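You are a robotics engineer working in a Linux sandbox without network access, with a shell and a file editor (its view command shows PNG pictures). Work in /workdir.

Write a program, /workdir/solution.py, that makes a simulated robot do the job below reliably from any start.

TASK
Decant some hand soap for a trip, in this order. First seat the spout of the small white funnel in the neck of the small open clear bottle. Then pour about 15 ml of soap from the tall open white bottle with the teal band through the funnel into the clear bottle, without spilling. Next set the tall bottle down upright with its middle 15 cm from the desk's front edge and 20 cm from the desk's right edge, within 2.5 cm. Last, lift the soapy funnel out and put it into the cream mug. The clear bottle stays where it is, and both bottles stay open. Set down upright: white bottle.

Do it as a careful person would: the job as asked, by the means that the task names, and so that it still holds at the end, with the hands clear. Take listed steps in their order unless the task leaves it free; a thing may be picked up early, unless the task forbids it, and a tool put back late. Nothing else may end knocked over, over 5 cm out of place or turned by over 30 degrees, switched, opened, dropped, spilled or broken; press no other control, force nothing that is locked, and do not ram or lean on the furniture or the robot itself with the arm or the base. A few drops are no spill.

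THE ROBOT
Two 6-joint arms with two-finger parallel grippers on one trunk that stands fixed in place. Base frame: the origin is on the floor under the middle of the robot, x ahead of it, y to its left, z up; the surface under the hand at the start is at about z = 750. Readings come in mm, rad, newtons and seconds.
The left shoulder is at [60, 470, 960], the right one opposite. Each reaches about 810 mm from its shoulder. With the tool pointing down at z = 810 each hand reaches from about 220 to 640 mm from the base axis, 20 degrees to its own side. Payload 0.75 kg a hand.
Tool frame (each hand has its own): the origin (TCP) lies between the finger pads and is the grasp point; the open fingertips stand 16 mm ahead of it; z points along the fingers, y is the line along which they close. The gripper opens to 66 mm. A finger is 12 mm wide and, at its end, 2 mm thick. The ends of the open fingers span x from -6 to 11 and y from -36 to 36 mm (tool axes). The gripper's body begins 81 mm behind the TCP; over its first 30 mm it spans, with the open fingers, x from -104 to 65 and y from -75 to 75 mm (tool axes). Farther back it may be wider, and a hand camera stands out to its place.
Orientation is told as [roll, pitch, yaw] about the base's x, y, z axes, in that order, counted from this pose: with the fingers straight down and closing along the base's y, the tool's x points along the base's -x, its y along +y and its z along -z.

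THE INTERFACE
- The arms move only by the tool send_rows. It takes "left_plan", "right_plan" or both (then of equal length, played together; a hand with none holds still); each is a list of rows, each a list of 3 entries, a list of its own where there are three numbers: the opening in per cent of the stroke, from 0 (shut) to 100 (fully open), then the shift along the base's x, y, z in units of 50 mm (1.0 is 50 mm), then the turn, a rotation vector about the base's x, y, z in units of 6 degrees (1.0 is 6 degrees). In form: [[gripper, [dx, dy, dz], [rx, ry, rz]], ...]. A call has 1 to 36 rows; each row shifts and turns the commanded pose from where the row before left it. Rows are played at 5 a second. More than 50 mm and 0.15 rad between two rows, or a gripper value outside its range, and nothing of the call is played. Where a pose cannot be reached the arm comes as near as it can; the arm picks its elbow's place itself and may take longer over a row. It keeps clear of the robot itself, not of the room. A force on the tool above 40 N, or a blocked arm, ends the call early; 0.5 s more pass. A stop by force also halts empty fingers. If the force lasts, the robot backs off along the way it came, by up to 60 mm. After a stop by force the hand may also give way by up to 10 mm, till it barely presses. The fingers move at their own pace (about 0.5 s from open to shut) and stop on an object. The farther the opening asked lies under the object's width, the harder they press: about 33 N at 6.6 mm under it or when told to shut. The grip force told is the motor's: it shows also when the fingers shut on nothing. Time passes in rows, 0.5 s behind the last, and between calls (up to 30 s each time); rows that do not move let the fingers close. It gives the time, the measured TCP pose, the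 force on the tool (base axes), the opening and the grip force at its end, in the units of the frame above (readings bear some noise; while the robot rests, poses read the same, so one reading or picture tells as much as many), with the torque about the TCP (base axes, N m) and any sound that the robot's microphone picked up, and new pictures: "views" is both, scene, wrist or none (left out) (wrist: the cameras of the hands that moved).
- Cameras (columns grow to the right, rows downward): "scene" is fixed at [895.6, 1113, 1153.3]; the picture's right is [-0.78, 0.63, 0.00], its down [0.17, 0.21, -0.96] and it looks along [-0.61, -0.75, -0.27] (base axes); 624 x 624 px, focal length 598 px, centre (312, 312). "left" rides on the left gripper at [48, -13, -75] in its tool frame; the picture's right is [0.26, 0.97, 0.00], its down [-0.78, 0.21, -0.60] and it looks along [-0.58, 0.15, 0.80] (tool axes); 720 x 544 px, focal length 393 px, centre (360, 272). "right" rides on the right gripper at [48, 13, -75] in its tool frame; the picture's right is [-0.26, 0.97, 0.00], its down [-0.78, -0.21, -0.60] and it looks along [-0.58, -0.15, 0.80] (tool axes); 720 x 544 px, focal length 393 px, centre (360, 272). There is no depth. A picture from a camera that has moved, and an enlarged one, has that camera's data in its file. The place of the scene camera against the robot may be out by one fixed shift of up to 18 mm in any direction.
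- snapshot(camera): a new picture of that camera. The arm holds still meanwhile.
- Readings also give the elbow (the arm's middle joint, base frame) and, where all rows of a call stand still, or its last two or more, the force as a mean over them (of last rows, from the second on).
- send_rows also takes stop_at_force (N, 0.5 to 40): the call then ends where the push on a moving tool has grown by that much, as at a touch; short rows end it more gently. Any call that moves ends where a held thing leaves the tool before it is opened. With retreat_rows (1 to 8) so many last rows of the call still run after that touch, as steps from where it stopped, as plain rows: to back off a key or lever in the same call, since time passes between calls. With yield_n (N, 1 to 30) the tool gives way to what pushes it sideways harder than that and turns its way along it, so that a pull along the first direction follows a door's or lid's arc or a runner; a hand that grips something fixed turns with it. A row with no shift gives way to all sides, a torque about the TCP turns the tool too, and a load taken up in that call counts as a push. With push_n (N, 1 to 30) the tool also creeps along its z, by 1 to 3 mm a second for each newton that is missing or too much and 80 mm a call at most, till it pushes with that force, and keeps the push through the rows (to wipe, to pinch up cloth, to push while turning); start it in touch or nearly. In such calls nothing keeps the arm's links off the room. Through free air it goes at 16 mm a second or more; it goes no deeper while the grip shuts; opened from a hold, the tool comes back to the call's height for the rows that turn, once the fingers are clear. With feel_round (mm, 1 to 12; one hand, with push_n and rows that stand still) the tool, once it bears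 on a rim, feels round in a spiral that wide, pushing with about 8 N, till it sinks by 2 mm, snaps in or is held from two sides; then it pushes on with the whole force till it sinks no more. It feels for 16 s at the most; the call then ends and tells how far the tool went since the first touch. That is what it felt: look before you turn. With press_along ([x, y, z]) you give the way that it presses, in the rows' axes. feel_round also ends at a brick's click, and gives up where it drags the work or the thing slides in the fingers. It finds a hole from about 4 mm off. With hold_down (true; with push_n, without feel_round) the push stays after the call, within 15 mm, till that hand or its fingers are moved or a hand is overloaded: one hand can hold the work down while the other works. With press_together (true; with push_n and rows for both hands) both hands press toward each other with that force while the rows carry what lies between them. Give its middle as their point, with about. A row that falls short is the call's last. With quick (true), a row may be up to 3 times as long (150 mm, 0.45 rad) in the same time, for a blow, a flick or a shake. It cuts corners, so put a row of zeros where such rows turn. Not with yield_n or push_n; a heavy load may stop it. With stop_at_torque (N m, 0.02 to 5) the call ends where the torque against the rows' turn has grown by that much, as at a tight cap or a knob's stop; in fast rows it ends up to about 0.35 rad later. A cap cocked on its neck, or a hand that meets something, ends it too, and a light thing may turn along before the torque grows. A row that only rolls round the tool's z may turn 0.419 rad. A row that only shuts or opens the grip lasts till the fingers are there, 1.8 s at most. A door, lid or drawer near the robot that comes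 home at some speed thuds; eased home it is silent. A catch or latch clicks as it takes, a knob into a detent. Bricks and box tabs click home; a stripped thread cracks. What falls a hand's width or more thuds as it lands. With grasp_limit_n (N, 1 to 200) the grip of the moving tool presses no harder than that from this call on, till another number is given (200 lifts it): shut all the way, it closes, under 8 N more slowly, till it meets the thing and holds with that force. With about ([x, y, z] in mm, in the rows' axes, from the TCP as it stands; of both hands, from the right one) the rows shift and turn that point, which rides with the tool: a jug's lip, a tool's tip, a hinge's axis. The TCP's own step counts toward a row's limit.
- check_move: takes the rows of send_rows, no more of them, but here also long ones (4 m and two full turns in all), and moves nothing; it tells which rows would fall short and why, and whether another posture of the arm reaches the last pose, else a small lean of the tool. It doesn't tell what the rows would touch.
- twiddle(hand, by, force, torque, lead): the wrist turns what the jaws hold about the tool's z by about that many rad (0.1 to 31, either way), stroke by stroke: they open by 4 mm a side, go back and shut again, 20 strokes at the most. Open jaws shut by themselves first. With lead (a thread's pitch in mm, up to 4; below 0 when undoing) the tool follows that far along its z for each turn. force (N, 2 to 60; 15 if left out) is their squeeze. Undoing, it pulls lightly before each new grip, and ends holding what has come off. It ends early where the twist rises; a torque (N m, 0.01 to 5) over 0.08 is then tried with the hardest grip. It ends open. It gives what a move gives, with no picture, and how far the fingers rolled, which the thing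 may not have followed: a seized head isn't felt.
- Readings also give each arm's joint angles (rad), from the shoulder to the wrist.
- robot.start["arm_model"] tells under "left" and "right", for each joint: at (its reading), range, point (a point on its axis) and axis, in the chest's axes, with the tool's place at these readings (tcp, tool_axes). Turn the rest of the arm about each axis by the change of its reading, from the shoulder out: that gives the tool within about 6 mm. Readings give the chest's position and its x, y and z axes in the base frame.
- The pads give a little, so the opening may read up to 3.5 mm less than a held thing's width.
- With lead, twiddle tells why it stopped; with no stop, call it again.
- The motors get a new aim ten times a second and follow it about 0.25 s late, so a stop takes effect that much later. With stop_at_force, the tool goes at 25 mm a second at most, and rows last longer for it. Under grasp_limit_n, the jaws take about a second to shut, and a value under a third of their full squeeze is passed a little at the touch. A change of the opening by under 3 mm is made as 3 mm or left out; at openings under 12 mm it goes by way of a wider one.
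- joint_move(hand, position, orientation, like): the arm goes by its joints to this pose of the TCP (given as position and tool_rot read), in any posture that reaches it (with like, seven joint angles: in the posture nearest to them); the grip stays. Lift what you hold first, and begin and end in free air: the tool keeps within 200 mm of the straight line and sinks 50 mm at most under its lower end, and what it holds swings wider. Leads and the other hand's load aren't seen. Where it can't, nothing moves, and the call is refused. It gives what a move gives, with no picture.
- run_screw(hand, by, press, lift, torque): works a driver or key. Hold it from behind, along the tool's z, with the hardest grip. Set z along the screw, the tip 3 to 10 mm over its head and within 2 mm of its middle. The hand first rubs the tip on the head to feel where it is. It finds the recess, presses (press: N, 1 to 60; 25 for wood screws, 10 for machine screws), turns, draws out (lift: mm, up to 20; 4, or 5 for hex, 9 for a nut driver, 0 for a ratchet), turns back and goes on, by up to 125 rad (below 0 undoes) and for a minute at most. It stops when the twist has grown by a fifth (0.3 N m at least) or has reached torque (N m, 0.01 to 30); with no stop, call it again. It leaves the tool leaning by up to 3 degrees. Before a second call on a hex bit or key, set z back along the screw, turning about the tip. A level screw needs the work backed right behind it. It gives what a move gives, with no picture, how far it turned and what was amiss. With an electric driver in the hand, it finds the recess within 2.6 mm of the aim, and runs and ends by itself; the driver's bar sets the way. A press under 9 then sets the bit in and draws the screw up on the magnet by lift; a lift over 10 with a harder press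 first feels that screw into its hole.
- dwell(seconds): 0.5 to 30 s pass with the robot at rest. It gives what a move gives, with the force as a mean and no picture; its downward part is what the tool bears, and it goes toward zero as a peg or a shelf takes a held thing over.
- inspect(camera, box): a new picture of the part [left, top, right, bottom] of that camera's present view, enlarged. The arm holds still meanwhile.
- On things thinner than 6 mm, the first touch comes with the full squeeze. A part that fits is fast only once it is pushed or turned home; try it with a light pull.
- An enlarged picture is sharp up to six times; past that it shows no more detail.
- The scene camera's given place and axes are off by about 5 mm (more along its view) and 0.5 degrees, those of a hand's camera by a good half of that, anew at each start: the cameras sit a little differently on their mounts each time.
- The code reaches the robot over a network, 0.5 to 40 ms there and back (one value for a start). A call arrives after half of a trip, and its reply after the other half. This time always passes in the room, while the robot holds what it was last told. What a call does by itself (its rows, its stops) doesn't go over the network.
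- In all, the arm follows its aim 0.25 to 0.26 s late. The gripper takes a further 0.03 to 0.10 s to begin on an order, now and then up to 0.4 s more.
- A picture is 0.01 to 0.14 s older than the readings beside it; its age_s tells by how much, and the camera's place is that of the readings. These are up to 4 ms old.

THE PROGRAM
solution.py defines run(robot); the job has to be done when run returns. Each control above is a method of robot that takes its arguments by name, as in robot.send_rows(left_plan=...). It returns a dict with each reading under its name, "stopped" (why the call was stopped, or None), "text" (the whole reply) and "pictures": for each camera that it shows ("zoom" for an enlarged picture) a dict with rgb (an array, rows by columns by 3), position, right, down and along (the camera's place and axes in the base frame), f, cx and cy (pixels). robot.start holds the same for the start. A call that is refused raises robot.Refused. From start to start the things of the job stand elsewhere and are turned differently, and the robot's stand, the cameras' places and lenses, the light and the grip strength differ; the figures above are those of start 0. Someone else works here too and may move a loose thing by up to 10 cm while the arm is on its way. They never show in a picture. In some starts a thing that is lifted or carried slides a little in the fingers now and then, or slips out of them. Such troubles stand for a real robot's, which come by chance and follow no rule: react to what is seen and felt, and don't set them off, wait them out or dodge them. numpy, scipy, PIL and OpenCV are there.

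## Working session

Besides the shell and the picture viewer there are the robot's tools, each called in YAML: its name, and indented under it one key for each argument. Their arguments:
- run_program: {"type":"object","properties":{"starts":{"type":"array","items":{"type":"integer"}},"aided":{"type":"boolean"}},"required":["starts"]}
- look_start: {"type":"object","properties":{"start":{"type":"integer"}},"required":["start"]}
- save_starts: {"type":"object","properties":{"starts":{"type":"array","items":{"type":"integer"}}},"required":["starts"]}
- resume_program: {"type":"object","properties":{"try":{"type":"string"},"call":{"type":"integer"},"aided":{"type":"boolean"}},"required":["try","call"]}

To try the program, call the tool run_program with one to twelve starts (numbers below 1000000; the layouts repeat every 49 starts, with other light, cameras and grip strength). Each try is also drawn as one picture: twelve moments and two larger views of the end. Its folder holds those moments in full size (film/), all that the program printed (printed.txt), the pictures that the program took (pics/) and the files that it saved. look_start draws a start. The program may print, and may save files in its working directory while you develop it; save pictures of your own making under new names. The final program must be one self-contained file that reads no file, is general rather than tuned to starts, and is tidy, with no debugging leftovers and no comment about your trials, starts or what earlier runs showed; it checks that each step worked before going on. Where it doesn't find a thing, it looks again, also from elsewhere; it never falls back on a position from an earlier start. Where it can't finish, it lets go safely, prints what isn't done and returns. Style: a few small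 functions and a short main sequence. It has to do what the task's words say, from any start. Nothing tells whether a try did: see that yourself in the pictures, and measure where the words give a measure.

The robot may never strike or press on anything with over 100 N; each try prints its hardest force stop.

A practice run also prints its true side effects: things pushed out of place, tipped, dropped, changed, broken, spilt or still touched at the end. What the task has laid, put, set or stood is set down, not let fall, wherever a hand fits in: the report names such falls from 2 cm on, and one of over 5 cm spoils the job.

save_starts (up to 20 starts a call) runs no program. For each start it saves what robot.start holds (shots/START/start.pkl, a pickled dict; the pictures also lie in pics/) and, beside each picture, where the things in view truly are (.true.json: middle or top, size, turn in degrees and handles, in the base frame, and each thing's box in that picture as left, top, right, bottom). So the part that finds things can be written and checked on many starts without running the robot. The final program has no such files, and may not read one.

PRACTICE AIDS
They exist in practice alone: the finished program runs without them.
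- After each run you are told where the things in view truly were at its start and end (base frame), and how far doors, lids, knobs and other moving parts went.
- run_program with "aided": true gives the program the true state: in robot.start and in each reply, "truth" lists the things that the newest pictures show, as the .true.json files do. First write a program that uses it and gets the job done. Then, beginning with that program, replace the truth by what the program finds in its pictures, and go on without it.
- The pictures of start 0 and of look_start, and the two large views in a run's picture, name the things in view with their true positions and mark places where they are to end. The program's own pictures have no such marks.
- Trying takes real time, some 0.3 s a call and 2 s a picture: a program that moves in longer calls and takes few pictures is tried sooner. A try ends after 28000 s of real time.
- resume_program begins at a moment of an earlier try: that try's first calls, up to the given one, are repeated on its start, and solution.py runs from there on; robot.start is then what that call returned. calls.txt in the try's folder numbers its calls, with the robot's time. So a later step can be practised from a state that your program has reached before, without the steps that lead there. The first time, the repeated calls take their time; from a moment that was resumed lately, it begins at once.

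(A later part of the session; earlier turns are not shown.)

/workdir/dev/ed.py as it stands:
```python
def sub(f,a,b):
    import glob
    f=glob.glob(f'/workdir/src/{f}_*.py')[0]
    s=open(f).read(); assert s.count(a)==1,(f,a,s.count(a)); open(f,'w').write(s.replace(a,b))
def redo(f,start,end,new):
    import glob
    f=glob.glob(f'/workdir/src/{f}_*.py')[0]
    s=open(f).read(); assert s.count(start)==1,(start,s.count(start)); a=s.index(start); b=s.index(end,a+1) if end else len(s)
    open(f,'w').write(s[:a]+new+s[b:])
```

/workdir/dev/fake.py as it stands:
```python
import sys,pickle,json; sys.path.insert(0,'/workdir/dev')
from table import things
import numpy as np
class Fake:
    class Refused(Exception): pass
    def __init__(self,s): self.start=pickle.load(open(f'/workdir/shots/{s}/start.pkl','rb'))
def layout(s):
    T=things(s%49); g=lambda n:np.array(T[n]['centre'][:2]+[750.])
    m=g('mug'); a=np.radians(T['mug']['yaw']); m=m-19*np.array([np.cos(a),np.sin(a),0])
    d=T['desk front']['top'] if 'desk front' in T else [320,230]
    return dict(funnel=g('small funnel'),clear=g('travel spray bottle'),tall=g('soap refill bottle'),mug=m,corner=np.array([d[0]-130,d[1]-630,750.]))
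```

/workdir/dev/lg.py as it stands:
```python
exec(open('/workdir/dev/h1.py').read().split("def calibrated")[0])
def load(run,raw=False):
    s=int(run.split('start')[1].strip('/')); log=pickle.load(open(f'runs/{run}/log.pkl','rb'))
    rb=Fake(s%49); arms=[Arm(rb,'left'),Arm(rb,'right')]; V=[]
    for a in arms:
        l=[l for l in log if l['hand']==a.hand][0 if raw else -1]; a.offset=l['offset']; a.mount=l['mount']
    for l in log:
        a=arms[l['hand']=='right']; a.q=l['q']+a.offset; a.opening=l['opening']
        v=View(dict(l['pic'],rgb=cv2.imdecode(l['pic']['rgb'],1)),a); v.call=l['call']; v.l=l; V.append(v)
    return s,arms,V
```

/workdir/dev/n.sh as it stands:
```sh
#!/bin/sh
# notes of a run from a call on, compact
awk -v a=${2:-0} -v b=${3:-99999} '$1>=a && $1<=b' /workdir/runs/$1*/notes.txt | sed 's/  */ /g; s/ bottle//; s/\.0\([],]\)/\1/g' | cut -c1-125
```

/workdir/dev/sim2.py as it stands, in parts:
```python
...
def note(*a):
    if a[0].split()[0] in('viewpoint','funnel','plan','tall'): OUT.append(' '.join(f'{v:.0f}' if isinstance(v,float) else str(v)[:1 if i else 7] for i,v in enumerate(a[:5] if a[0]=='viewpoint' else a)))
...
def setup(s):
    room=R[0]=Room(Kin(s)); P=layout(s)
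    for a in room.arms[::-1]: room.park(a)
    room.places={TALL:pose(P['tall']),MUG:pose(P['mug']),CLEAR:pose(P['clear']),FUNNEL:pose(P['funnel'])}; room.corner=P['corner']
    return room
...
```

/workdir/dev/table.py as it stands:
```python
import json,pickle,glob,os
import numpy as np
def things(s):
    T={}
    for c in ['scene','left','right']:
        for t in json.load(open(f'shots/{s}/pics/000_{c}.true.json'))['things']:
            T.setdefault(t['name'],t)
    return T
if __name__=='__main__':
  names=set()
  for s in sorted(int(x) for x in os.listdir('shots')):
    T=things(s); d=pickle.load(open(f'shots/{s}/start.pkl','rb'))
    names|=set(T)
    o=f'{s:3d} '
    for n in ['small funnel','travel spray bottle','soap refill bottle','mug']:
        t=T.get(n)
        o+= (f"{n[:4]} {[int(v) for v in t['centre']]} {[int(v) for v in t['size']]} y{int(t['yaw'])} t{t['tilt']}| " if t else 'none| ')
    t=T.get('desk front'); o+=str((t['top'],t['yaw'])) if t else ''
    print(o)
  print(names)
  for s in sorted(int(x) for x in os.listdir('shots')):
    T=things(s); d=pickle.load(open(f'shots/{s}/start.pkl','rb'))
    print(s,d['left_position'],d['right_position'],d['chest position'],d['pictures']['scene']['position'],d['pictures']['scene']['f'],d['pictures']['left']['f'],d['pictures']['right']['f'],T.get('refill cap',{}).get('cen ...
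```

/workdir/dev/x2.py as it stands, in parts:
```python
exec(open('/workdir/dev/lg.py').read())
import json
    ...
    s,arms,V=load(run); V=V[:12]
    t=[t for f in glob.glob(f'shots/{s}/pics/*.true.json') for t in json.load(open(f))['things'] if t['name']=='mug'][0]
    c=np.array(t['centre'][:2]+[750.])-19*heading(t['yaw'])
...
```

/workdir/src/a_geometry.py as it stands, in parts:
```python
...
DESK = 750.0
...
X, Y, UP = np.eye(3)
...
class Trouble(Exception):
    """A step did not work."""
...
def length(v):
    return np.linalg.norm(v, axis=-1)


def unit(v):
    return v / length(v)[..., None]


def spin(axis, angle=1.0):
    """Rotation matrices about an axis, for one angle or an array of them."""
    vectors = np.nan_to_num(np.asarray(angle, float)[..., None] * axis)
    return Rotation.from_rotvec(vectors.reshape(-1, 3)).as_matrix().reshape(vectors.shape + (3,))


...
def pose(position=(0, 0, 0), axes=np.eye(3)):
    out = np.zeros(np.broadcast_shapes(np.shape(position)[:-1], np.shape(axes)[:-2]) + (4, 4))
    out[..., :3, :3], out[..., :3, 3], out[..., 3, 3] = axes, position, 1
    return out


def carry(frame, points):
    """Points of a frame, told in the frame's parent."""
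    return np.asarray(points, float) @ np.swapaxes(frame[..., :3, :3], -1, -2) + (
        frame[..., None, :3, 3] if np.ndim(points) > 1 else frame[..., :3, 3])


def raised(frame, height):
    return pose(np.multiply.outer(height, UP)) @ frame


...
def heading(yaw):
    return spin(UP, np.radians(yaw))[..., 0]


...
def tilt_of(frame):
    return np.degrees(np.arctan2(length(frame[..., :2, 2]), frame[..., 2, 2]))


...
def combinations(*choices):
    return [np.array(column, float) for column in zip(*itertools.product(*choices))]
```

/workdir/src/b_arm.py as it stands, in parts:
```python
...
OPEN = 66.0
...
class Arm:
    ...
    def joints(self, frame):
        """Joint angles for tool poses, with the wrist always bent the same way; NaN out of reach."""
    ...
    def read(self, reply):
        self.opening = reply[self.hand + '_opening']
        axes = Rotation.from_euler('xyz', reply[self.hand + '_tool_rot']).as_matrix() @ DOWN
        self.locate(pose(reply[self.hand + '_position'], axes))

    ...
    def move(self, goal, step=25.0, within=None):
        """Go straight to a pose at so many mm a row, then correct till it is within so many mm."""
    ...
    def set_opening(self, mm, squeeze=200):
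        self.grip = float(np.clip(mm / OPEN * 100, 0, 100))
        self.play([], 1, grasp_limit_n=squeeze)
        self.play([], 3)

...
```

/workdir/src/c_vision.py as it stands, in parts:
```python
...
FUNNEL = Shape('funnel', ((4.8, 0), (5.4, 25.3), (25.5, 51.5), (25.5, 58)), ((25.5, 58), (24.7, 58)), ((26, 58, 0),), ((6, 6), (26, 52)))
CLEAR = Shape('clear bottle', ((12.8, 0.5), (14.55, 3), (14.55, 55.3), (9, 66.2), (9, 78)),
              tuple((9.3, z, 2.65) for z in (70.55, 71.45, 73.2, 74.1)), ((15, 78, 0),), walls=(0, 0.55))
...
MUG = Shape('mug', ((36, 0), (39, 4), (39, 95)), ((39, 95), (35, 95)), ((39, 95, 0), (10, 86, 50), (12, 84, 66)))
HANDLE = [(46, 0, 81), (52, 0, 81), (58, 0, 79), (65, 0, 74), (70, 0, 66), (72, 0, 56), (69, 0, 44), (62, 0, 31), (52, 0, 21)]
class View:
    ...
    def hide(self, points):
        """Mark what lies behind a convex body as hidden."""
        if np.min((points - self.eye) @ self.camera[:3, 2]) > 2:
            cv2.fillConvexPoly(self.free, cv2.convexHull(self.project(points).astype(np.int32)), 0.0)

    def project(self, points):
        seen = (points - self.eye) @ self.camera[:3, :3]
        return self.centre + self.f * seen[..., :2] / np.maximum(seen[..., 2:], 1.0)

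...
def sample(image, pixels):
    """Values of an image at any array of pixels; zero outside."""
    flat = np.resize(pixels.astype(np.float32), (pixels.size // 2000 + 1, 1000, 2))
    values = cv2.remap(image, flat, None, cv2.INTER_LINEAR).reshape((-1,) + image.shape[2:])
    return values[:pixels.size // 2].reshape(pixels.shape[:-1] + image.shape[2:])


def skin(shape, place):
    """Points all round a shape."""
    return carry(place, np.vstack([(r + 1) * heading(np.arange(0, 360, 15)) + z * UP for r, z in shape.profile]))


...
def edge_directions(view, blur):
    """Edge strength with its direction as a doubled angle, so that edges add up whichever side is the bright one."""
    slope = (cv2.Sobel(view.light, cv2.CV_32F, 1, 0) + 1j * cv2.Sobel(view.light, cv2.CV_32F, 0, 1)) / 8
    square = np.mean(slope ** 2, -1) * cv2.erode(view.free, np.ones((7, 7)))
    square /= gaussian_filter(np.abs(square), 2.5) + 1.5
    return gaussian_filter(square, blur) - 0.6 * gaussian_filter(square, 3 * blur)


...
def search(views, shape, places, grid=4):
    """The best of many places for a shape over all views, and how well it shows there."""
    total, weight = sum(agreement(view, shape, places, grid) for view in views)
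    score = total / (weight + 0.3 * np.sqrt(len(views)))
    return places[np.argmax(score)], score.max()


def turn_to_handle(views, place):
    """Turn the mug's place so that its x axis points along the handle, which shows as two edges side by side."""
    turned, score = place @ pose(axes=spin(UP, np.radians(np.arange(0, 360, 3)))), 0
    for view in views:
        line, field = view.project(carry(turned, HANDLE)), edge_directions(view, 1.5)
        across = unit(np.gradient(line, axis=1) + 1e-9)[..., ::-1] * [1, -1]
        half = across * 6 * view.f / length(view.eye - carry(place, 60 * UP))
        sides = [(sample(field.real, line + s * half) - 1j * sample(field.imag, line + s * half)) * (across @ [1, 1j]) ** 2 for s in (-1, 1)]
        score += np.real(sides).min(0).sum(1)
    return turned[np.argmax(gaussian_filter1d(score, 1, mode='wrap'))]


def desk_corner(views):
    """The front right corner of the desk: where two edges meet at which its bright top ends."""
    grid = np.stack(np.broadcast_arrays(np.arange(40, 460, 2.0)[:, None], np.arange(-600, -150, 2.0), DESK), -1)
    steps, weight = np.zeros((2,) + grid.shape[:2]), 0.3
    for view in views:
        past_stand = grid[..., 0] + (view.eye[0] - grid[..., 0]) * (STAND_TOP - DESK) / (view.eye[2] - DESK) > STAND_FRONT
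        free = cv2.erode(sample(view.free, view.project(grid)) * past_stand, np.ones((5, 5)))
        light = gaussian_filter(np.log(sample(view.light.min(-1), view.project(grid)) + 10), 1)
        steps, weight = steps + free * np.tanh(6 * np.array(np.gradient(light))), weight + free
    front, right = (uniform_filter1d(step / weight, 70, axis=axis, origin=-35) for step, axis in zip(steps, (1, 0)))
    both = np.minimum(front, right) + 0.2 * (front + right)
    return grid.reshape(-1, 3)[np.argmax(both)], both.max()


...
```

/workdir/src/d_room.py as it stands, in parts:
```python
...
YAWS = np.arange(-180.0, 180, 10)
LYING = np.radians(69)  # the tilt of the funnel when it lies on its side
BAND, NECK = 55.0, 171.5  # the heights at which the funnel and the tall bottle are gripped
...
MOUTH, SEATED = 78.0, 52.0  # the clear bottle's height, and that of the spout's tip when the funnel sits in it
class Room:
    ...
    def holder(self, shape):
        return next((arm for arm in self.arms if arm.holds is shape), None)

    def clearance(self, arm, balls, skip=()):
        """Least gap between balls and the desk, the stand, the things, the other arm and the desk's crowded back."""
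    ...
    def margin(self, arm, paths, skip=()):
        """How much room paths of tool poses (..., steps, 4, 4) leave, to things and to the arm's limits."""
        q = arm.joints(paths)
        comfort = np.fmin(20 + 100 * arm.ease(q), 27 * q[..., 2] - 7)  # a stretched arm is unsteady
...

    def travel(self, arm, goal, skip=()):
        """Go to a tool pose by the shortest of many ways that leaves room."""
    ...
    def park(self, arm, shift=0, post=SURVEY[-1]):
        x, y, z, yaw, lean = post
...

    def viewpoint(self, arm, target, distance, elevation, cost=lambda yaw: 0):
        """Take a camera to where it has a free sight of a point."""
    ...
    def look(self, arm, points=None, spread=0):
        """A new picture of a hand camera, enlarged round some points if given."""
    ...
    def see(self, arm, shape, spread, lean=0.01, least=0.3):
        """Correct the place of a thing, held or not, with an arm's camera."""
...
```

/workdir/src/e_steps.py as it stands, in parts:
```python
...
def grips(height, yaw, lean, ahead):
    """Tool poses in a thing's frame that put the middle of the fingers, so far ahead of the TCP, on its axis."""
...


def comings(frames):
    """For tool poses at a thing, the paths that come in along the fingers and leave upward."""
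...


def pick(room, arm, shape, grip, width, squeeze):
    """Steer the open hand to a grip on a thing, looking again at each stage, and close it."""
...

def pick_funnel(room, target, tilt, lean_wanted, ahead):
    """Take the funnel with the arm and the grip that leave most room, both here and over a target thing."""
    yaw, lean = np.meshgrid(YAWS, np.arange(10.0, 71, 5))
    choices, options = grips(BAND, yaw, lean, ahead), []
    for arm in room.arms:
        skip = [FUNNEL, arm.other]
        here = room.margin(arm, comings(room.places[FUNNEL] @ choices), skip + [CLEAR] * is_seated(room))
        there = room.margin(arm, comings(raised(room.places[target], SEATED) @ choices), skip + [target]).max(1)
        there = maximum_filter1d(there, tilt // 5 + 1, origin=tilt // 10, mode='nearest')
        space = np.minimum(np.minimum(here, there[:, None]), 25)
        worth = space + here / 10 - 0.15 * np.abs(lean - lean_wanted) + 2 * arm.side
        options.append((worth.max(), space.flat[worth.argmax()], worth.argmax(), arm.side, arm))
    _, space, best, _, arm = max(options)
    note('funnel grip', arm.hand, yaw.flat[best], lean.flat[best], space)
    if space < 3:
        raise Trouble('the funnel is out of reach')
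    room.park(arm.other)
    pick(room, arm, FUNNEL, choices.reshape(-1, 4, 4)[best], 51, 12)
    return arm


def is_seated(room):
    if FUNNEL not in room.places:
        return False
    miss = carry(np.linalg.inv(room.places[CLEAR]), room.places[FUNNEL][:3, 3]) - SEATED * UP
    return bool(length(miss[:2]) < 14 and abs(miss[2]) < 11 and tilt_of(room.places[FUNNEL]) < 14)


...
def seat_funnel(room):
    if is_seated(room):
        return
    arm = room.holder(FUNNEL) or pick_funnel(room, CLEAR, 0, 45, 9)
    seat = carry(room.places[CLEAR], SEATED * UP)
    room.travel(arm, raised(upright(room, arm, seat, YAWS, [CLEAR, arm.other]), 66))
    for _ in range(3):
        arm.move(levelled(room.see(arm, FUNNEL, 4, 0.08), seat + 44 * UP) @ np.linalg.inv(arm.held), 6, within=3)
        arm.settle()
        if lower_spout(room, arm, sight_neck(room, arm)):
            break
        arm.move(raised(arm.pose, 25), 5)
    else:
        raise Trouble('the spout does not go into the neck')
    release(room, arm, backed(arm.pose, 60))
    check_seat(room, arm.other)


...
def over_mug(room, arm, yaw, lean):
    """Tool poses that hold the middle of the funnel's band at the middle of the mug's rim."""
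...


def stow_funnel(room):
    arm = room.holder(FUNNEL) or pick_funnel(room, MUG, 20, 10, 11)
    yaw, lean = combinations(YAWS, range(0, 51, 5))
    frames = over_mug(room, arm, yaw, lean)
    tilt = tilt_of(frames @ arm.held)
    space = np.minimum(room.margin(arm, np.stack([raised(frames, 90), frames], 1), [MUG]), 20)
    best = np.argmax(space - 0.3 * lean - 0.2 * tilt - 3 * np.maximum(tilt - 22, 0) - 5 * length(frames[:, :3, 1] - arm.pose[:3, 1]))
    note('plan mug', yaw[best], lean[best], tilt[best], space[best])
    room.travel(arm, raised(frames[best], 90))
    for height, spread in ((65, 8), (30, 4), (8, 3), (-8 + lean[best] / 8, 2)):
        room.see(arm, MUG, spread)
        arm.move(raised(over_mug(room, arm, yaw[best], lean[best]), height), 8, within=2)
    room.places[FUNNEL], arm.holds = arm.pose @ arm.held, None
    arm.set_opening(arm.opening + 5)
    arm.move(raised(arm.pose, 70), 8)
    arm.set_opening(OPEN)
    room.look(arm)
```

```bash
cd /workdir; cat > dev/x.py <<'EOF'
exec(open('/workdir/dev/lg.py').read())
import json
def curve(views,place,blur,widths,mode):
    turned, score = place @ pose(axes=spin(UP, np.radians(np.arange(0, 360, 3)))), 0
    for view in views:
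        line, field = view.project(carry(turned, HANDLE)), edge_directions(view, blur)
        across = unit(np.gradient(line, axis=1) + 1e-9)[..., ::-1] * [1, -1]
        half = across * view.f / length(view.eye - carry(place, 60 * UP))
        sides = [[(sample(field.real, line + s*w * half) - 1j * sample(field.imag, line + s*w * half)) * (across @ [1, 1j]) ** 2 for s in (-1, 1)] for w in widths]
        e=np.real(sides).max(0)
        score += (e.sum(0) if mode==0 else np.sqrt(np.maximum(e,0).prod(0)) if mode==1 else np.maximum(e,0).min(0)).sum(1)
    return gaussian_filter1d(score, 1, mode='wrap')
for d in sorted(glob.glob('runs/02[6-7]*')+glob.glob('runs/039*')):
    run=d[5:]; s=int(run.split('start')[1])
    s,arms,V=load(run); V=V[:12]
    t=[t for f in glob.glob(f'shots/{s}/pics/*.true.json') for t in json.load(open(f))['things'] if t['name']=='mug'][0]
    c=np.array(t['centre'][:2]+[750.])-19*heading(t['yaw'])
    x,y=combinations(range(-40,41,4),range(-40,41,4)); P,sc=search(V,MUG,pose(c+np.c_[x,y,0*x]))
    W=[v for v in V if sample(v.free,v.project(P[:3,3]+60*UP)[None])[0]>0 ]
    for v in V: v.hide(skin(MUG,P))
    o=f'{run} {sc:.2f} {len(W)} {t["yaw"]}: '
    for blur,widths,mode in((1.5,(5,7.5),0),(1.5,(5,7.5),1),(1.5,(4,6,8),2),(2.5,(7,),1),(1,(4,6,8,10),1)):
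        sc=curve(V,P,blur,widths,mode); a=np.arange(0,360,3); b=a[sc.argmax()]; far=np.abs((a-t['yaw']+180)%360-180)>15
        o+=f'{(b+180)%360-180} ({sc[~far].max():.1f}/{sc[far].max():.1f})  '
    print(o)
EOF
python3 dev/x.py
```

```text
026_start12 0.48 4 -52.0: -51 (27.5/6.8)  -54 (11.3/2.2)  -51 (10.4/1.6)  -54 (7.5/1.2)  -54 (17.9/4.3)  
026_start21 0.22 5 -90.0: -90 (10.1/6.9)  -93 (3.8/2.9)  -90 (3.4/2.3)  -93 (2.5/1.5)  -90 (8.6/5.3)  
026_start3 0.37 6 -112.0: -114 (20.8/7.3)  -114 (5.7/2.6)  -114 (5.5/2.2)  -114 (3.8/2.0)  -114 (13.0/5.3)  
027_start20 0.41 6 78.0: 78 (17.8/7.7)  78 (6.3/3.7)  78 (5.5/3.1)  78 (4.2/2.2)  78 (10.1/6.4)  
027_start3 0.44 6 -112.0: -114 (20.0/7.1)  -114 (5.7/3.1)  -114 (5.4/2.6)  -114 (3.9/1.9)  -114 (12.8/5.1)  
039_start12 0.41 4 -52.0: -51 (28.4/7.9)  -54 (12.1/2.1)  -54 (11.3/1.9)  -54 (7.8/1.3)  -54 (18.7/4.6)  
039_start3 0.44 6 -112.0: -114 (21.0/7.3)  -114 (6.0/3.0)  -114 (5.4/2.5)  -114 (4.0/1.8)  -114 (12.9/5.1)  
```

```bash
cd /workdir; PYTHONPATH=$PYTHONPATH:dev python3 - <<'EOF'
from ed import *
redo('c','def turn_to_handle','def desk_corner','''def turn_to_handle(views, place):
    """Turn the mug's place so that its x axis points along the handle, which shows as two edges side by side."""
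    turned, score = place @ pose(axes=spin(UP, np.radians(np.arange(0, 360, 3)))), 0
    for view in views:
        line, field = view.project(carry(turned, HANDLE)), edge_directions(view, 1.5)
        across = unit(np.gradient(line, axis=1) + 1e-9)[..., ::-1] * [1, -1]
        sides = line + np.multiply.outer([(5, -5), (7.5, -7.5)], across * view.f / length(view.eye - carry(place, 60 * UP)))
        edges = np.real((sample(field.real, sides) - 1j * sample(field.imag, sides)) * (across @ [1, 1j]) ** 2)
        score += edges.max(0).sum((0, 2))
    return turned[np.argmax(gaussian_filter1d(score, 1, mode='wrap'))]


''')
EOF
cat > dev/x3.py <<'EOF'
exec(open('/workdir/dev/lg.py').read())
import json
for d in sorted(glob.glob('runs/02[6-7]*')+glob.glob('runs/039*')):
    run=d[5:]; s=int(run.split('start')[1])
    s,arms,V=load(run); V=V[:12]
    t=[t for f in glob.glob(f'shots/{s}/pics/*.true.json') for t in json.load(open(f))['things'] if t['name']=='mug'][0]
    c=np.array(t['centre'][:2]+[750.])-19*heading(t['yaw'])
    x,y=combinations(range(-40,41,4),range(-40,41,4)); P,sc=search(V,MUG,pose(c+np.c_[x,y,0*x]))
    for v in V: v.hide(skin(MUG,P))
    Q=turn_to_handle(V,P); print(run,P[:2,3]-c[:2],round(sc,2),t['yaw'],np.degrees(np.arctan2(Q[1,0],Q[0,0])).round())
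EOF
python3 dev/x3.py; sh dev/n.sh 039_start12 190 240; sh dev/n.sh 039_start3 55 110
```

```text
026_start12 [0. 0.] 0.48 -52.0 -51.0
026_start21 [-4. -4.] 0.22 -90.0 -90.0
026_start3 [4. 0.] 0.37 -112.0 -114.0
027_start20 [4. 0.] 0.41 78.0 78.0
027_start3 [0. 0.] 0.44 -112.0 -114.0
039_start12 [0. 0.] 0.41 -52.0 -51.0
039_start3 [0. 0.] 0.44 -112.0 -114.0
192 see right tall [ 361.1 -253.6 748.9] ax[0.8 0.9] 0.63
193 DONE set_down
193 funnel grip left -80.00 70.00 18.77
196 see left funnel [ 520.6 -126.5 803.9] ax[2.6 1.9] 0.66
198 see left funnel [ 520.6 -126.2 804.5] ax[1.8 3.4] 0.64
200 see left funnel [ 521. -126.9 804.5] ax[1.6 3.4] 0.59
202 see left funnel [ 521. -127. 804.8] ax[1.1 4. ] 0.58
205 see left funnel [ 520.6 -126.7 804.8] ax[1. 4.] 0.63
211 true funnel [521, -127, 832] 1
211 true clear [522, -127, 789] 1
212 true funnel [521, -127, 833] 1
212 shut 50.30 [54.5 0.2 29.9] ax[-93.8 -0.5] z-0.35
213 true funnel [522, -128, 874] 1
213 true clear [522, -127, 789] 0
214 see left funnel [ 521.6 -128.9 847.7] ax[0.1 4.1] 0.71
214 plan mug -80.00 50.00 20.35 20.00
215 true funnel [257, 255, 930] 20
216 see left mug [248. 248. 750.] ax[0. 0.] 0.00
216 TROUBLE stow_funnel the mug is not where it was
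217 true funnel [257, 253, 979] 19
218 true funnel [256, 252, 982] 19
219 true funnel [257, 252, 982] 19
221 true funnel [235, 403, 1067] 69
222 true funnel [264, 102, 1028] 82
223 true funnel [264, 101, 1028] 82
224 true funnel [391, 145, 1047] 71
226 true funnel [403, 304, 1046] 63
228 true funnel [300, 255, 1065] 87
230 true funnel [412, 455, 1064] 80
232 true funnel [228, 417, 1070] 68
234 true funnel [227, 417, 1070] 68
236 true funnel [226, 417, 1069] 69
 66 search tall [424. -88. 750.] ax[0. 0.] 0.43
 66 search mug [356. 196. 750.] ax[0. 0.] 0.39
 66 search funnel [464. 492. 802.] ax[0. 0.] 0.12
 66 search funnel [359.3 125. 754.6] ax[ 90.2 -24.2] z0.36 0.26
 66 search clear [496. -20. 750.] ax[0. 0.] 0.29
 66 funnel grip left -30.00 50.00 -0.37
 66 TROUBLE seat_funnel the funnel is out of reach
 96 search tall [428. -88. 750.] ax[0. 0.] 0.50
 96 search mug [360. 196. 750.] ax[0. 0.] 0.40
 96 search funnel [524. 468. 802.] ax[0. 0.] 0.11
 96 search funnel [359.3 125. 754.6] ax[ 90.2 -24.2] z0.36 0.27
 96 search clear [496. -24. 750.] ax[0. 0.] 0.35
 96 funnel grip left -30.00 50.00 -2.37
 96 TROUBLE seat_funnel the funnel is out of reach
```

```bash
cd /workdir; cat dev/sim.py | head -60; grep -h "true funnel" runs/03[269]*/notes.txt runs/02[89]*/notes.txt | awk '{$1="";print}' | uniq | head -0; for r in 028_start12 028_start3 029_start12 029_start3 032_start12 032_start3 036_start12 036_start3 039_start12 039_start3; do echo $r; grep -E "true funnel|search funnel" runs/$r/notes.txt | head -7 | sed 's/  */ /g' | tr '\n' ';' | cut -c1-420; echo; done
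```

```text
"""Kinematic stand-in for the robot, to check planning code offline."""
import os,glob,time; os.chdir('/workdir')
exec(''.join(open(f).read() for f in sorted(glob.glob('src/[a-f]_*.py'))))
from fake import *
np.set_printoptions(precision=1,suppress=True,linewidth=200)
def note(*a): pass
PLAY=PLAY*0
class Kin(Fake):
    def __init__(self,s):
        super().__init__(s); self.state={k:v for k,v in self.start.items()}; self.rows=0
    def send_rows(self,left_plan=None,right_plan=None,**k):
        for h,plan in (('left',left_plan),('right',right_plan)):
            for g,d,r in plan or []:
                self.rows+=1
                self.state[h+'_position']=np.add(self.state[h+'_position'],np.multiply(d,50))
                self.state[h+'_tool_rot']=(Rotation.from_rotvec(np.radians(np.multiply(r,6)))*Rotation.from_euler('xyz',self.state[h+'_tool_rot'])).as_euler('xyz')
                self.state[h+'_opening']=g*.66
        return dict(self.state,stopped=None)
    def snapshot(self,camera): return self.start
if __name__=='__main__':
    for s in range(0,49,4):
        room=Room(Kin(s)); t=time.time()
        for shift in (0,40,-35):
            for arm in room.arms[::-1]: room.park(arm)
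            for arm,post in itertools.product(room.arms,SURVEY):
                try: room.park(arm,shift,post)
                except Trouble as e: print(s,shift,post,e)
        print(s,room.robot.rows,round(time.time()-t,1))
028_start12
 1 true funnel [441.0, 48.0, 779.0] 0; 30 search funnel [ 521. -125. 805.] ax[0. 0.] 0.04; 30 search funnel [444. 48. 750.] ax[0. 0.] 0.51; 44 true funnel [440.0, 47.0, 780.0] 1; 46 true funnel [441.0, 46.0, 820.0] 1; 48 true funnel [519.0, -131.0, 898.0] 1; 49 true funnel [518.0, -132.0, 874.0] 1;

028_start3
 1 true funnel [432.0, 57.0, 779.0] 0; 30 search funnel [493. -25. 799.] ax[0. 0.] 0.03; 30 search funnel [432. 56. 750.] ax[0. 0.] 0.42; 43 true funnel [433.0, 56.0, 779.0] 1; 44 true funnel [433.0, 57.0, 779.0] 1; 45 true funnel [433.0, 56.0, 816.0] 1; 47 true funnel [498.0, -26.0, 903.0] 1;

029_start12
 1 true funnel [441.0, 48.0, 779.0] 0;

029_start3
 1 true funnel [432.0, 57.0, 779.0] 0;

032_start12
 1 true funnel [441.0, 48.0, 779.0] 0; 30 search funnel [440. 48. 750.] ax[0. 0.] 0.51; 43 true funnel [441.0, 48.0, 780.0] 0; 45 true funnel [442.0, 46.0, 821.0] 1; 47 true funnel [516.0, -129.0, 888.0] 1; 48 true funnel [520.0, -131.0, 881.0] 1; 49 true funnel [517.0, -130.0, 869.0] 1;

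032_start3
 1 true funnel [432.0, 57.0, 779.0] 0; 30 search funnel [432. 56. 750.] ax[0. 0.] 0.54; 50 true funnel [432.0, 56.0, 779.0] 0; 52 true funnel [433.0, 55.0, 817.0] 0; 54 true funnel [499.0, -24.0, 897.0] 1; 55 true funnel [499.0, -21.0, 873.0] 0; 56 true funnel [499.0, -21.0, 873.0] 1;

036_start12
 1 true funnel [441.0, 48.0, 779.0] 0; 30 search funnel [440. 48. 750.] ax[0. 0.] 0.48; 32 true funnel [406.0, 114.0, 773.0] 76; 34 true funnel [404.0, 123.0, 765.0] 69; 66 search funnel [276. 204. 750.] ax[0. 0.] 0.12; 66 search funnel [409. 148.7 754.6] ax[-24.2 -90.2] z0.36 0.40; 85 true funnel [404.0, 124.0, 765.0] 69;

036_start3
 1 true funnel [432.0, 57.0, 779.0] 0; 30 search funnel [432. 56. 750.] ax[0. 0.] 0.50; 46 true funnel [432.0, 57.0, 779.0] 1; 48 true funnel [432.0, 57.0, 816.0] 1; 50 true funnel [497.0, -24.0, 897.0] 2; 51 true funnel [497.0, -22.0, 872.0] 0; 52 true funnel [496.0, -21.0, 869.0] 0;

039_start12
 1 true funnel [441.0, 48.0, 779.0] 0; 30 search funnel [440. 48. 750.] ax[0. 0.] 0.50; 49 true funnel [439.0, 48.0, 779.0] 1; 51 true funnel [438.0, 48.0, 817.0] 1; 53 true funnel [518.0, -127.0, 886.0] 1; 55 true funnel [523.0, -130.0, 871.0] 1; 56 true funnel [524.0, -130.0, 872.0] 1;

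039_start3
 1 true funnel [432.0, 57.0, 779.0] 0; 30 search funnel [432. 56. 750.] ax[0. 0.] 0.55; 32 true funnel [432.0, 58.0, 779.0] 0; 33 true funnel [431.0, 59.0, 779.0] 1; 34 true funnel [389.0, 127.0, 765.0] 69; 66 search funnel [464. 492. 802.] ax[0. 0.] 0.12; 66 search funnel [359.3 125. 754.6] ax[ 90.2 -24.2] z0.36 0.26;
```

```bash
cd /workdir; cat dev/fake.py | tail -30; python3 - <<'EOF'
import pickle,numpy as np
st=pickle.load(open('/workdir/shots/0/start.pkl','rb'))
print(np.array(st['arm_model']['left']['range']),np.array(st['arm_model']['right']['range']))
import json,glob
for t in json.load(open(glob.glob('/workdir/shots/0/pics/*scene.true.json')[0]))['things']: print({k:t[k] for k in t if k!='box'})
EOF
```

```text
import sys,pickle,json; sys.path.insert(0,'/workdir/dev')
from table import things
import numpy as np
class Fake:
    class Refused(Exception): pass
    def __init__(self,s): self.start=pickle.load(open(f'/workdir/shots/{s}/start.pkl','rb'))
def layout(s):
    T=things(s%49); g=lambda n:np.array(T[n]['centre'][:2]+[750.])
    m=g('mug'); a=np.radians(T['mug']['yaw']); m=m-19*np.array([np.cos(a),np.sin(a),0])
    d=T['desk front']['top'] if 'desk front' in T else [320,230]
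    return dict(funnel=g('small funnel'),clear=g('travel spray bottle'),tall=g('soap refill bottle'),mug=m,corner=np.array([d[0]-130,d[1]-630,750.]))
[[-3.05433  3.05433]
 [-1.81514  1.22173]
 [ 0.       0.     ]
 [ 0.03491  3.10669]
 [-3.05433  3.05433]
 [-1.8326   2.19911]
 [-3.05433  3.05433]] [[-3.05433  3.05433]
 [-1.81514  1.22173]
 [ 0.       0.     ]
 [ 0.03491  3.10669]
 [-3.05433  3.05433]
 [-1.8326   2.19911]
 [-3.05433  3.05433]]
{'name': 'small funnel', 'centre': [440.0, 28.0, 779.0], 'size': [52.0, 49.0, 58.0], 'yaw': 177.0, 'tilt': 0, 'foot_top_z': [750.0, 808.0]}
{'name': 'travel spray bottle', 'centre': [543.0, -57.0, 789.0], 'size': [29.0, 29.0, 78.0], 'yaw': -28.0, 'tilt': 0, 'foot_top_z': [750.0, 828.0]}
{'name': 'soap refill bottle', 'centre': [492.0, -137.0, 840.0], 'size': [70.0, 70.0, 180.0], 'yaw': 0.0, 'tilt': 0, 'foot_top_z': [750.0, 930.0]}
{'name': 'desk front', 'top': [370.0, 230.0, 750.0], 'size': [1160.0, 230.0], 'yaw': -90.0}
{'name': 'mug', 'centre': [353.0, 156.0, 797.0], 'size': [116.0, 78.0, 95.0], 'yaw': -54.0, 'tilt': 0, 'foot_top_z': [750.0, 845.0], 'handles': [[384.0, 112.0, 805.0]]}
{'name': 'refill cap', 'centre': [550.0, -280.0, 759.0], 'size': [35.0, 34.0, 17.0], 'yaw': -90.0, 'tilt': 0, 'foot_top_z': [750.0, 767.0]}
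{'name': 'clear sprayer hood', 'centre': [670.0, -49.0, 836.0], 'size': [20.0, 19.0, 24.0], 'yaw': -90.0, 'tilt': 1, 'foot_top_z': [823.0, 848.0]}
{'name': 'sprayer button', 'centre': [670.0, -49.0, 837.0], 'handles': [[671.0, -49.0, 843.0]], 'moves': 'slides', 'axis': [-0.01, -0.01, -1.0], 'now': -0.0, 'shut_open': [0.0, 4.0]}
{'name': 'sprayer top', 'centre': [670.0, -49.0, 790.0], 'size': [25.0, 24.0, 79.0], 'yaw': -90.0, 'tilt': 1, 'foot_top_z': [750.0, 830.0]}
```

View /workdir/runs/039_start3/film.png

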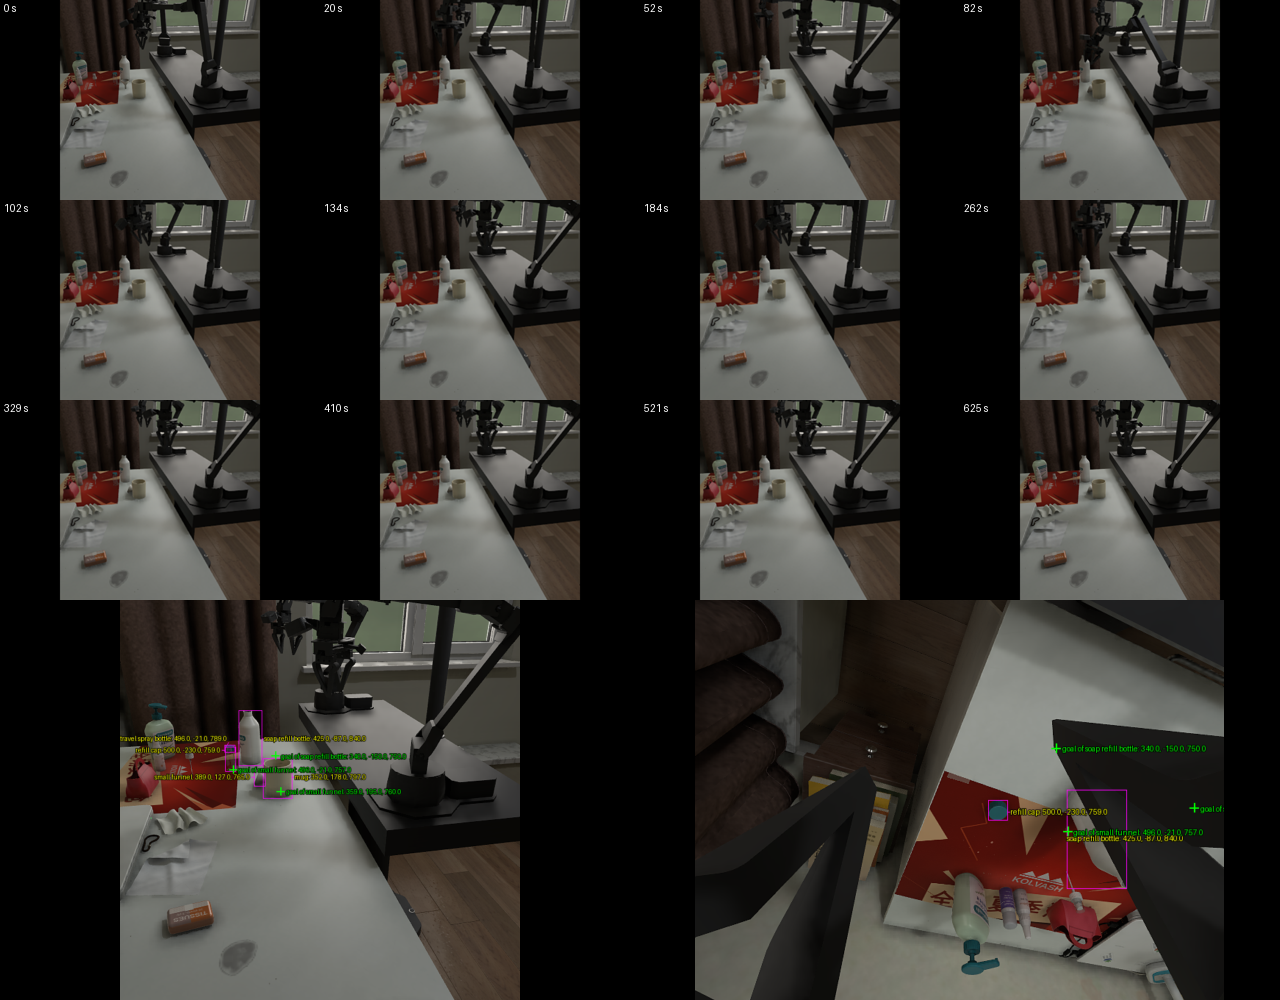

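```bash
cd /workdir; sed -i "s/return dict(funnel=g/return dict(mugyaw=a,funnel=g/" dev/fake.py; sed -i "s/MUG:pose(P\['mug'\])/MUG:pose(P['mug'],spin(UP,P['mugyaw']))/" dev/sim2.py
cat > dev/ly.py <<'EOF'
exec(open('/workdir/dev/sim2.py').read().split("if __name__=='__main__':\n  for s")[0])
rng=np.random.default_rng(1)
def lay(room,s):
    P=layout(s)
    while True:
        c=P['funnel']+rng.uniform(55,100)*heading(rng.uniform(0,360)); yaw=rng.uniform(0,360)
        F=pose(c+15*UP,spin(UP,np.radians(yaw))@spin(Y,LYING))@pose(-29*UP)
        b=np.array([np.r_[carry(F,z*UP)+40*UP*0,r] for r,z in FUNNEL.balls]); b[:,2]=DESK+40
        if c[0]>P['corner'][0]+35 and room.clearance(room.left,b,[FUNNEL,room.right])>8: return F,yaw
def options(room,leans,target=CLEAR):
    yaw, lean = np.meshgrid(YAWS, leans)
    choices=grips(BAND, yaw, lean, 9); out=[]
    for arm in room.arms:
        skip = [FUNNEL, arm.other]
        here = room.margin(arm, comings(room.places[FUNNEL] @ choices), skip)
        there = room.margin(arm, comings(raised(room.places[target], SEATED) @ choices), skip + [target]).max(1)
        out.append((here,there))
    return out,lean
if __name__=='__main__':
    res=[]
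    for s in range(0,49):
        room=setup(s)
        for k in range(3):
            room.places[FUNNEL],y=lay(room,s)
            out,lean=options(room,np.arange(-80,91,10.))
            sp=np.array([np.minimum(h,t[:,None]) for h,t in out]); he=np.array([h for h,t in out])
            m=(lean>=10)&(lean<=70)
            res.append((s,y,sp[:,m].max(),sp.max(),he.max(),lean.flat[sp.max(0).argmax()],*room.places[FUNNEL][:2,3]))
    res=np.array(res); np.save('dev/ly.npy',res)
    for t in (0,3,6): print(t,(res[:,2:5]>t).mean(0)*100)
    print(res[res[:,2]<3].round())
EOF
time python3 dev/ly.py
```

```text
0 [ 97.3 100.  100. ]
3 [93.2 99.3 99.3]
6 [87.1 94.6 95.9]
[[  3. 307. -14.   6.   9.  90. 379.  34.]
 [ 17. 109.   0.   0.   1.  50. 542.  58.]
 [ 21. 343. -99.   4.  16. -80. 494. 130.]
 [ 23. 242.   0.   5.   5. -80. 465. -29.]
 [ 23.   8.   0.   8.   8.  90. 483.   2.]
 [ 28. 330.  -1.  16.  16.  90. 438.  30.]
 [ 32.   1.   0.  11.  11. -80. 504.  62.]
 [ 44. 275.   2.  11.  11.  90. 507.  71.]
 [ 44. 290.  -5.  16.  16.  90. 400.   3.]
 [ 45. 325.   0.   8.   8.  90. 487. 278.]]
real	0m24.614s
user	0m23.779s
sys	0m0.888s
```

```bash
cd /workdir; PYTHONPATH=$PYTHONPATH:dev python3 - <<'EOF'
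from ed import *
redo('e','def pick_funnel','def is_seated','''def pick_funnel(room, target, leans, tilt, lean_wanted, ahead):
    """Take the funnel with the arm and grip that leave most room, here and over a target thing: there the tool may
    lean by so many degrees, and the funnel tilt by so many."""
    yaw, lean = np.meshgrid(YAWS, np.arange(-80.0, 91, 5))
    choices, options = grips(BAND, yaw, lean, ahead), []
    for arm in room.arms:
        skip = [FUNNEL, arm.other]
        here = room.margin(arm, comings(room.places[FUNNEL] @ choices), skip + [CLEAR] * is_seated(room))
        there = room.margin(arm, comings(raised(room.places[target], SEATED) @ choices), skip + [target])
        there = maximum_filter1d(np.where(np.abs(lean) <= leans, there, -99).max(1), 2 * tilt // 5 + 1, mode='nearest')
        space = np.minimum(np.minimum(here, there[:, None]), 25)
        worth = 9 * np.log(np.maximum(space + 2, 0.01)) + here / 10 - 0.08 * np.abs(lean - lean_wanted) - 3 * (lean < 10) + arm.side
        options.append((worth.max(), space.flat[worth.argmax()], worth.argmax(), arm.side, arm))
    _, space, best, _, arm = max(options)
    note('funnel grip', arm.hand, yaw.flat[best], lean.flat[best], space)
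    if space < 0:
        raise Trouble('the funnel is out of reach')
    room.park(arm.other)
    pick(room, arm, FUNNEL, choices.reshape(-1, 4, 4)[best], 51, 12)
    return arm


''')
sub('e','pick_funnel(room, CLEAR, 0, 45, 9)','pick_funnel(room, CLEAR, 90, 0, 45, 9)')
redo('e','def stow_funnel',None,'''def stow_funnel(room):
    arm = room.holder(FUNNEL) or pick_funnel(room, MUG, 50, 20, 10, 11)
    yaw, lean = combinations(YAWS, range(-50, 51, 5))
    frames = over_mug(room, arm, yaw, lean)
    tilt = tilt_of(frames @ arm.held)
    space = np.minimum(room.margin(arm, np.stack([raised(frames, 80), frames], 1), [MUG, arm.other]), 20)
    best = np.argmax(space - 0.3 * np.abs(lean) - 0.2 * tilt - 3 * np.maximum(tilt - 22, 0) - 5 * length(frames[:, :3, 1] - arm.pose[:3, 1]))
    note('plan mug', yaw[best], lean[best], tilt[best], space[best])
    room.travel(arm, raised(frames[best], 80))
    arm.claim = arm.joints(frames[best][None])
    room.viewpoint(arm.other, carry(room.places[MUG], 95 * UP), 250, 48)
    arm.claim = ()
    for height, spread in ((70, 8), (35, 4), (-8 + abs(lean[best]) / 6, 3)):
        room.see(arm.other, MUG, spread)
        room.see(arm.other, FUNNEL, spread, least=0.2)
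        arm.move(raised(over_mug(room, arm, yaw[best], lean[best]), height), 6, within=1.5)
    note('mark')
    room.look(arm.other, skin(MUG, room.places[MUG]), 10)
    room.places[FUNNEL], arm.holds = arm.pose @ arm.held, None
    arm.set_opening(arm.opening + 5)
    arm.move(raised(arm.pose, 70), 8)
    arm.set_opening(OPEN)
    room.look(arm.other, skin(MUG, room.places[MUG]), 10)
    room.park(arm.other)
    room.viewpoint(arm, carry(room.places[MUG], 60 * UP), 200, 70)
    room.look(arm, skin(MUG, room.places[MUG]), 10)
''')
EOF
cd dev; time python3 sim2.py | sed 's/|v [lr][^|]*//g'
```

```text
0 funnel  l 20 60 22|tall gr 10 25|plan po 90 24|funnel  l 60 70 24|plan mu -30 50 20 20
1 funnel  l 20 45 21|tall gr 10 25|plan po 90 25|funnel  l 30 40 25|plan mu -50 20 20 20|!! stow_funnel the right camera has no place to look from
2 funnel  l 30 45 25|tall gr 10 25|plan po 90 22|funnel  l 10 30 25|plan mu -50 10 20 20|!! stow_funnel the right camera has no place to look from
3 funnel  l 10 45 19|tall gr 10 25|plan po 90 24|funnel  l 30 45 25|plan mu -50 25 20 20
4 funnel  l -90 50 18|tall gr 10 25|plan po 90 25|funnel  r 10 25 25|plan mu 50 25 0 19
5 funnel  l -90 45 25|tall gr 10 25|plan po 90 24|funnel  l -110 30 25|plan mu -50 10 20 20|!! stow_funnel the right camera has no place to look from
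6 funnel  l -100 50 24|tall gr 10 25|plan po 90 23|funnel  l -80 50 25|plan mu -30 30 20 20|!! stow_funnel the right camera has no place to look from
7 funnel  l -110 45 25|tall gr 10 25|plan po 90 20|funnel  l -110 40 25|plan mu -50 20 20 20|!! stow_funnel the right camera has no place to look from
8 funnel  l -20 60 23|tall gr 10 25|plan po 90 25|funnel  l -20 70 24|plan mu -20 50 20 20
9 funnel  l 30 45 25|tall gr 10 25|plan po 90 16|funnel  l 20 50 25|plan mu -50 30 20 20|!! stow_funnel the right camera has no place to look from
10 funnel  l 30 50 25|tall gr 10 25|plan po 90 18|funnel  l 50 50 25|plan mu -30 30 20 20|!! stow_funnel the right camera has no place to look from
11 funnel  l -80 45 25|tall gr 10 25|plan po 90 16|funnel  l -100 35 25|plan mu -40 15 20 20
12 funnel  l -70 60 14|tall gr 10 25|plan po 90 25|funnel  l -70 70 18|plan mu -80 50 20 20
13 funnel  l -120 45 25|tall gr 10 25|plan po 90 21|funnel  l -110 40 25|plan mu -50 20 20 20
14 funnel  l -90 45 25|tall gr 10 25|plan po 90 24|funnel  l -110 30 25|plan mu -50 10 20 20|!! stow_funnel the right camera has no place to look from
15 funnel  r 90 45 25|tall gr 10 25|plan po 90 25|funnel  r 130 30 25|plan mu 50 45 15 20|!! stow_funnel the right camera has no place to look from
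16 funnel  l -70 55 21|tall gr 10 25|plan po 90 25|funnel  r 30 30 25|plan mu 40 25 5 20
17 funnel  l -20 55 18|tall gr 10 25|plan po 90 25|funnel  l -40 60 20|plan mu -60 40 20 20|!! stow_funnel the right camera has no place to look from
18 funnel  r 20 45 25|tall gr 10 25|plan po 90 25|funnel  r 40 35 22|plan mu 60 45 10 18|!! stow_funnel the right camera has no place to look from
19 funnel  l -90 50 23|tall gr 10 25|plan po 90 25|funnel  r 10 25 25|plan mu 60 25 0 18
20 funnel  l -150 30 25|tall gr 10 25|plan po 90 24|funnel  l -150 35 25|plan mu -50 15 20 20
21 funnel  r 50 35 15|!! seat_funnel the left camera has no place to look from
22 funnel  r 30 40 23|tall gr 10 25|plan po 90 25|funnel  r 90 25 25|plan mu 60 30 5 20
23 funnel  l -110 65 13|tall gr 10 25|plan po 90 25|funnel  r -20 40 25|plan mu 40 40 0 20
24 funnel  l -30 50 24|tall gr 10 25|plan po 90 25|funnel  l -20 50 24|plan mu -50 30 20 20|!! stow_funnel the right camera has no place to look from
25 funnel  l -10 55 24|tall gr 10 25|plan po 90 17|funnel  l 30 60 24|plan mu -20 40 20 20
26 funnel  l -20 45 25|tall gr 10 25|plan po 90 20|funnel  l -10 35 25|plan mu -50 15 20 20|!! stow_funnel the right camera has no place to look from
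27 funnel  l -90 60 24|tall gr 10 25|plan po 90 25|funnel  r -20 30 23|plan mu 60 45 15 19|!! stow_funnel the right camera has no place to look from
28 funnel  l -20 55 24|tall gr 10 25|plan po 90 23|funnel  l 20 65 25|plan mu -40 50 15 20|!! stow_funnel the right camera has no place to look from
29 funnel  l -150 45 23|tall gr 10 25|plan po 90 25|funnel  l -140 50 24|plan mu -60 30 20 20
30 funnel  l -80 50 24|tall gr 10 25|plan po 90 25|funnel  r 20 25 25|plan mu 50 30 5 20
31 funnel  l -20 45 24|tall gr 10 25|plan po 90 25|funnel  l -10 50 25|plan mu -30 30 20 20|!! stow_funnel the right camera has no place to look from
32 funnel  l 0 65 15|tall gr 10 25|plan po 90 25|funnel  l 0 70 18|plan mu -60 50 20 20
33 funnel  l -120 45 25|tall gr 10 25|plan po 90 24|funnel  l -120 40 25|plan mu -50 20 20 20
34 funnel  l 70 35 24|tall gr 10 25|plan po 90 24|funnel  l 70 35 25|plan mu -50 15 20 20|!! stow_funnel the right camera has no place to look from
35 funnel  l -80 50 18|tall gr 10 25|plan po 90 24|funnel  l -50 60 25|plan mu 0 40 20 20|!! stow_funnel the right camera has no place to look from
36 funnel  l -100 45 25|tall gr 10 25|plan po 90 24|funnel  l -100 45 25|plan mu -50 25 20 20|!! stow_funnel the right camera has no place to look from
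37 funnel  l -10 45 25|tall gr 10 25|plan po 90 12|funnel  l 0 40 25|plan mu -40 20 20 20|!! stow_funnel the right camera has no place to look from
38 funnel  l -30 45 22|tall gr 10 25|plan po 90 25|funnel  r 60 25 25|plan mu 60 40 15 20|!! stow_funnel the right camera has no place to look from
39 funnel  l -80 45 25|tall gr 10 25|plan po 90 12|funnel  l -100 30 25|plan mu -40 10 20 20|!! stow_funnel the right camera has no place to look from
40 funnel  l 50 35 25|tall gr 10 25|plan po 90 21|funnel  l 50 30 25|plan mu -50 10 20 20
41 funnel  l 10 55 25|tall gr 10 25|plan po 90 17|funnel  l 30 50 24|plan mu -40 30 20 20|!! stow_funnel the right camera has no place to look from
42 funnel  l 40 45 24|tall gr 10 25|plan po 90 25|funnel  l 50 50 25|plan mu -50 30 20 20
43 funnel  l -90 55 17|tall gr 10 25|plan po 90 25|funnel  l -80 70 21|plan mu -50 50 20 20
44 funnel  l -20 55 17|tall gr 10 25|plan po 90 25|funnel  l 10 70 21|plan mu -10 50 20 20|!! stow_funnel the right camera has no place to look from
45 funnel  l -60 45 25|tall gr 10 25|plan po 90 24|funnel  l -60 45 25|plan mu -50 25 20 20
46 funnel  l -80 45 25|tall gr 10 25|plan po 90 12|funnel  l -70 40 25|plan mu -50 20 20 20
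47 funnel  l 20 45 25|tall gr 10 25|plan po 90 13|funnel  l 0 30 25|plan mu -40 10 20 20|!! stow_funnel the right camera has no place to look from
48 funnel  l 30 45 24|tall gr 10 25|plan po 90 25|funnel  l 40 50 25|plan mu -40 30 20 20|!! stow_funnel the right camera has no place to look from<string>:184: UserWarning: Gimbal lock detected. Setting third angle to zero since it is not possible to uniquely determine all angles.

real	3m43.211s
user	3m24.496s
sys	0m18.765s
```

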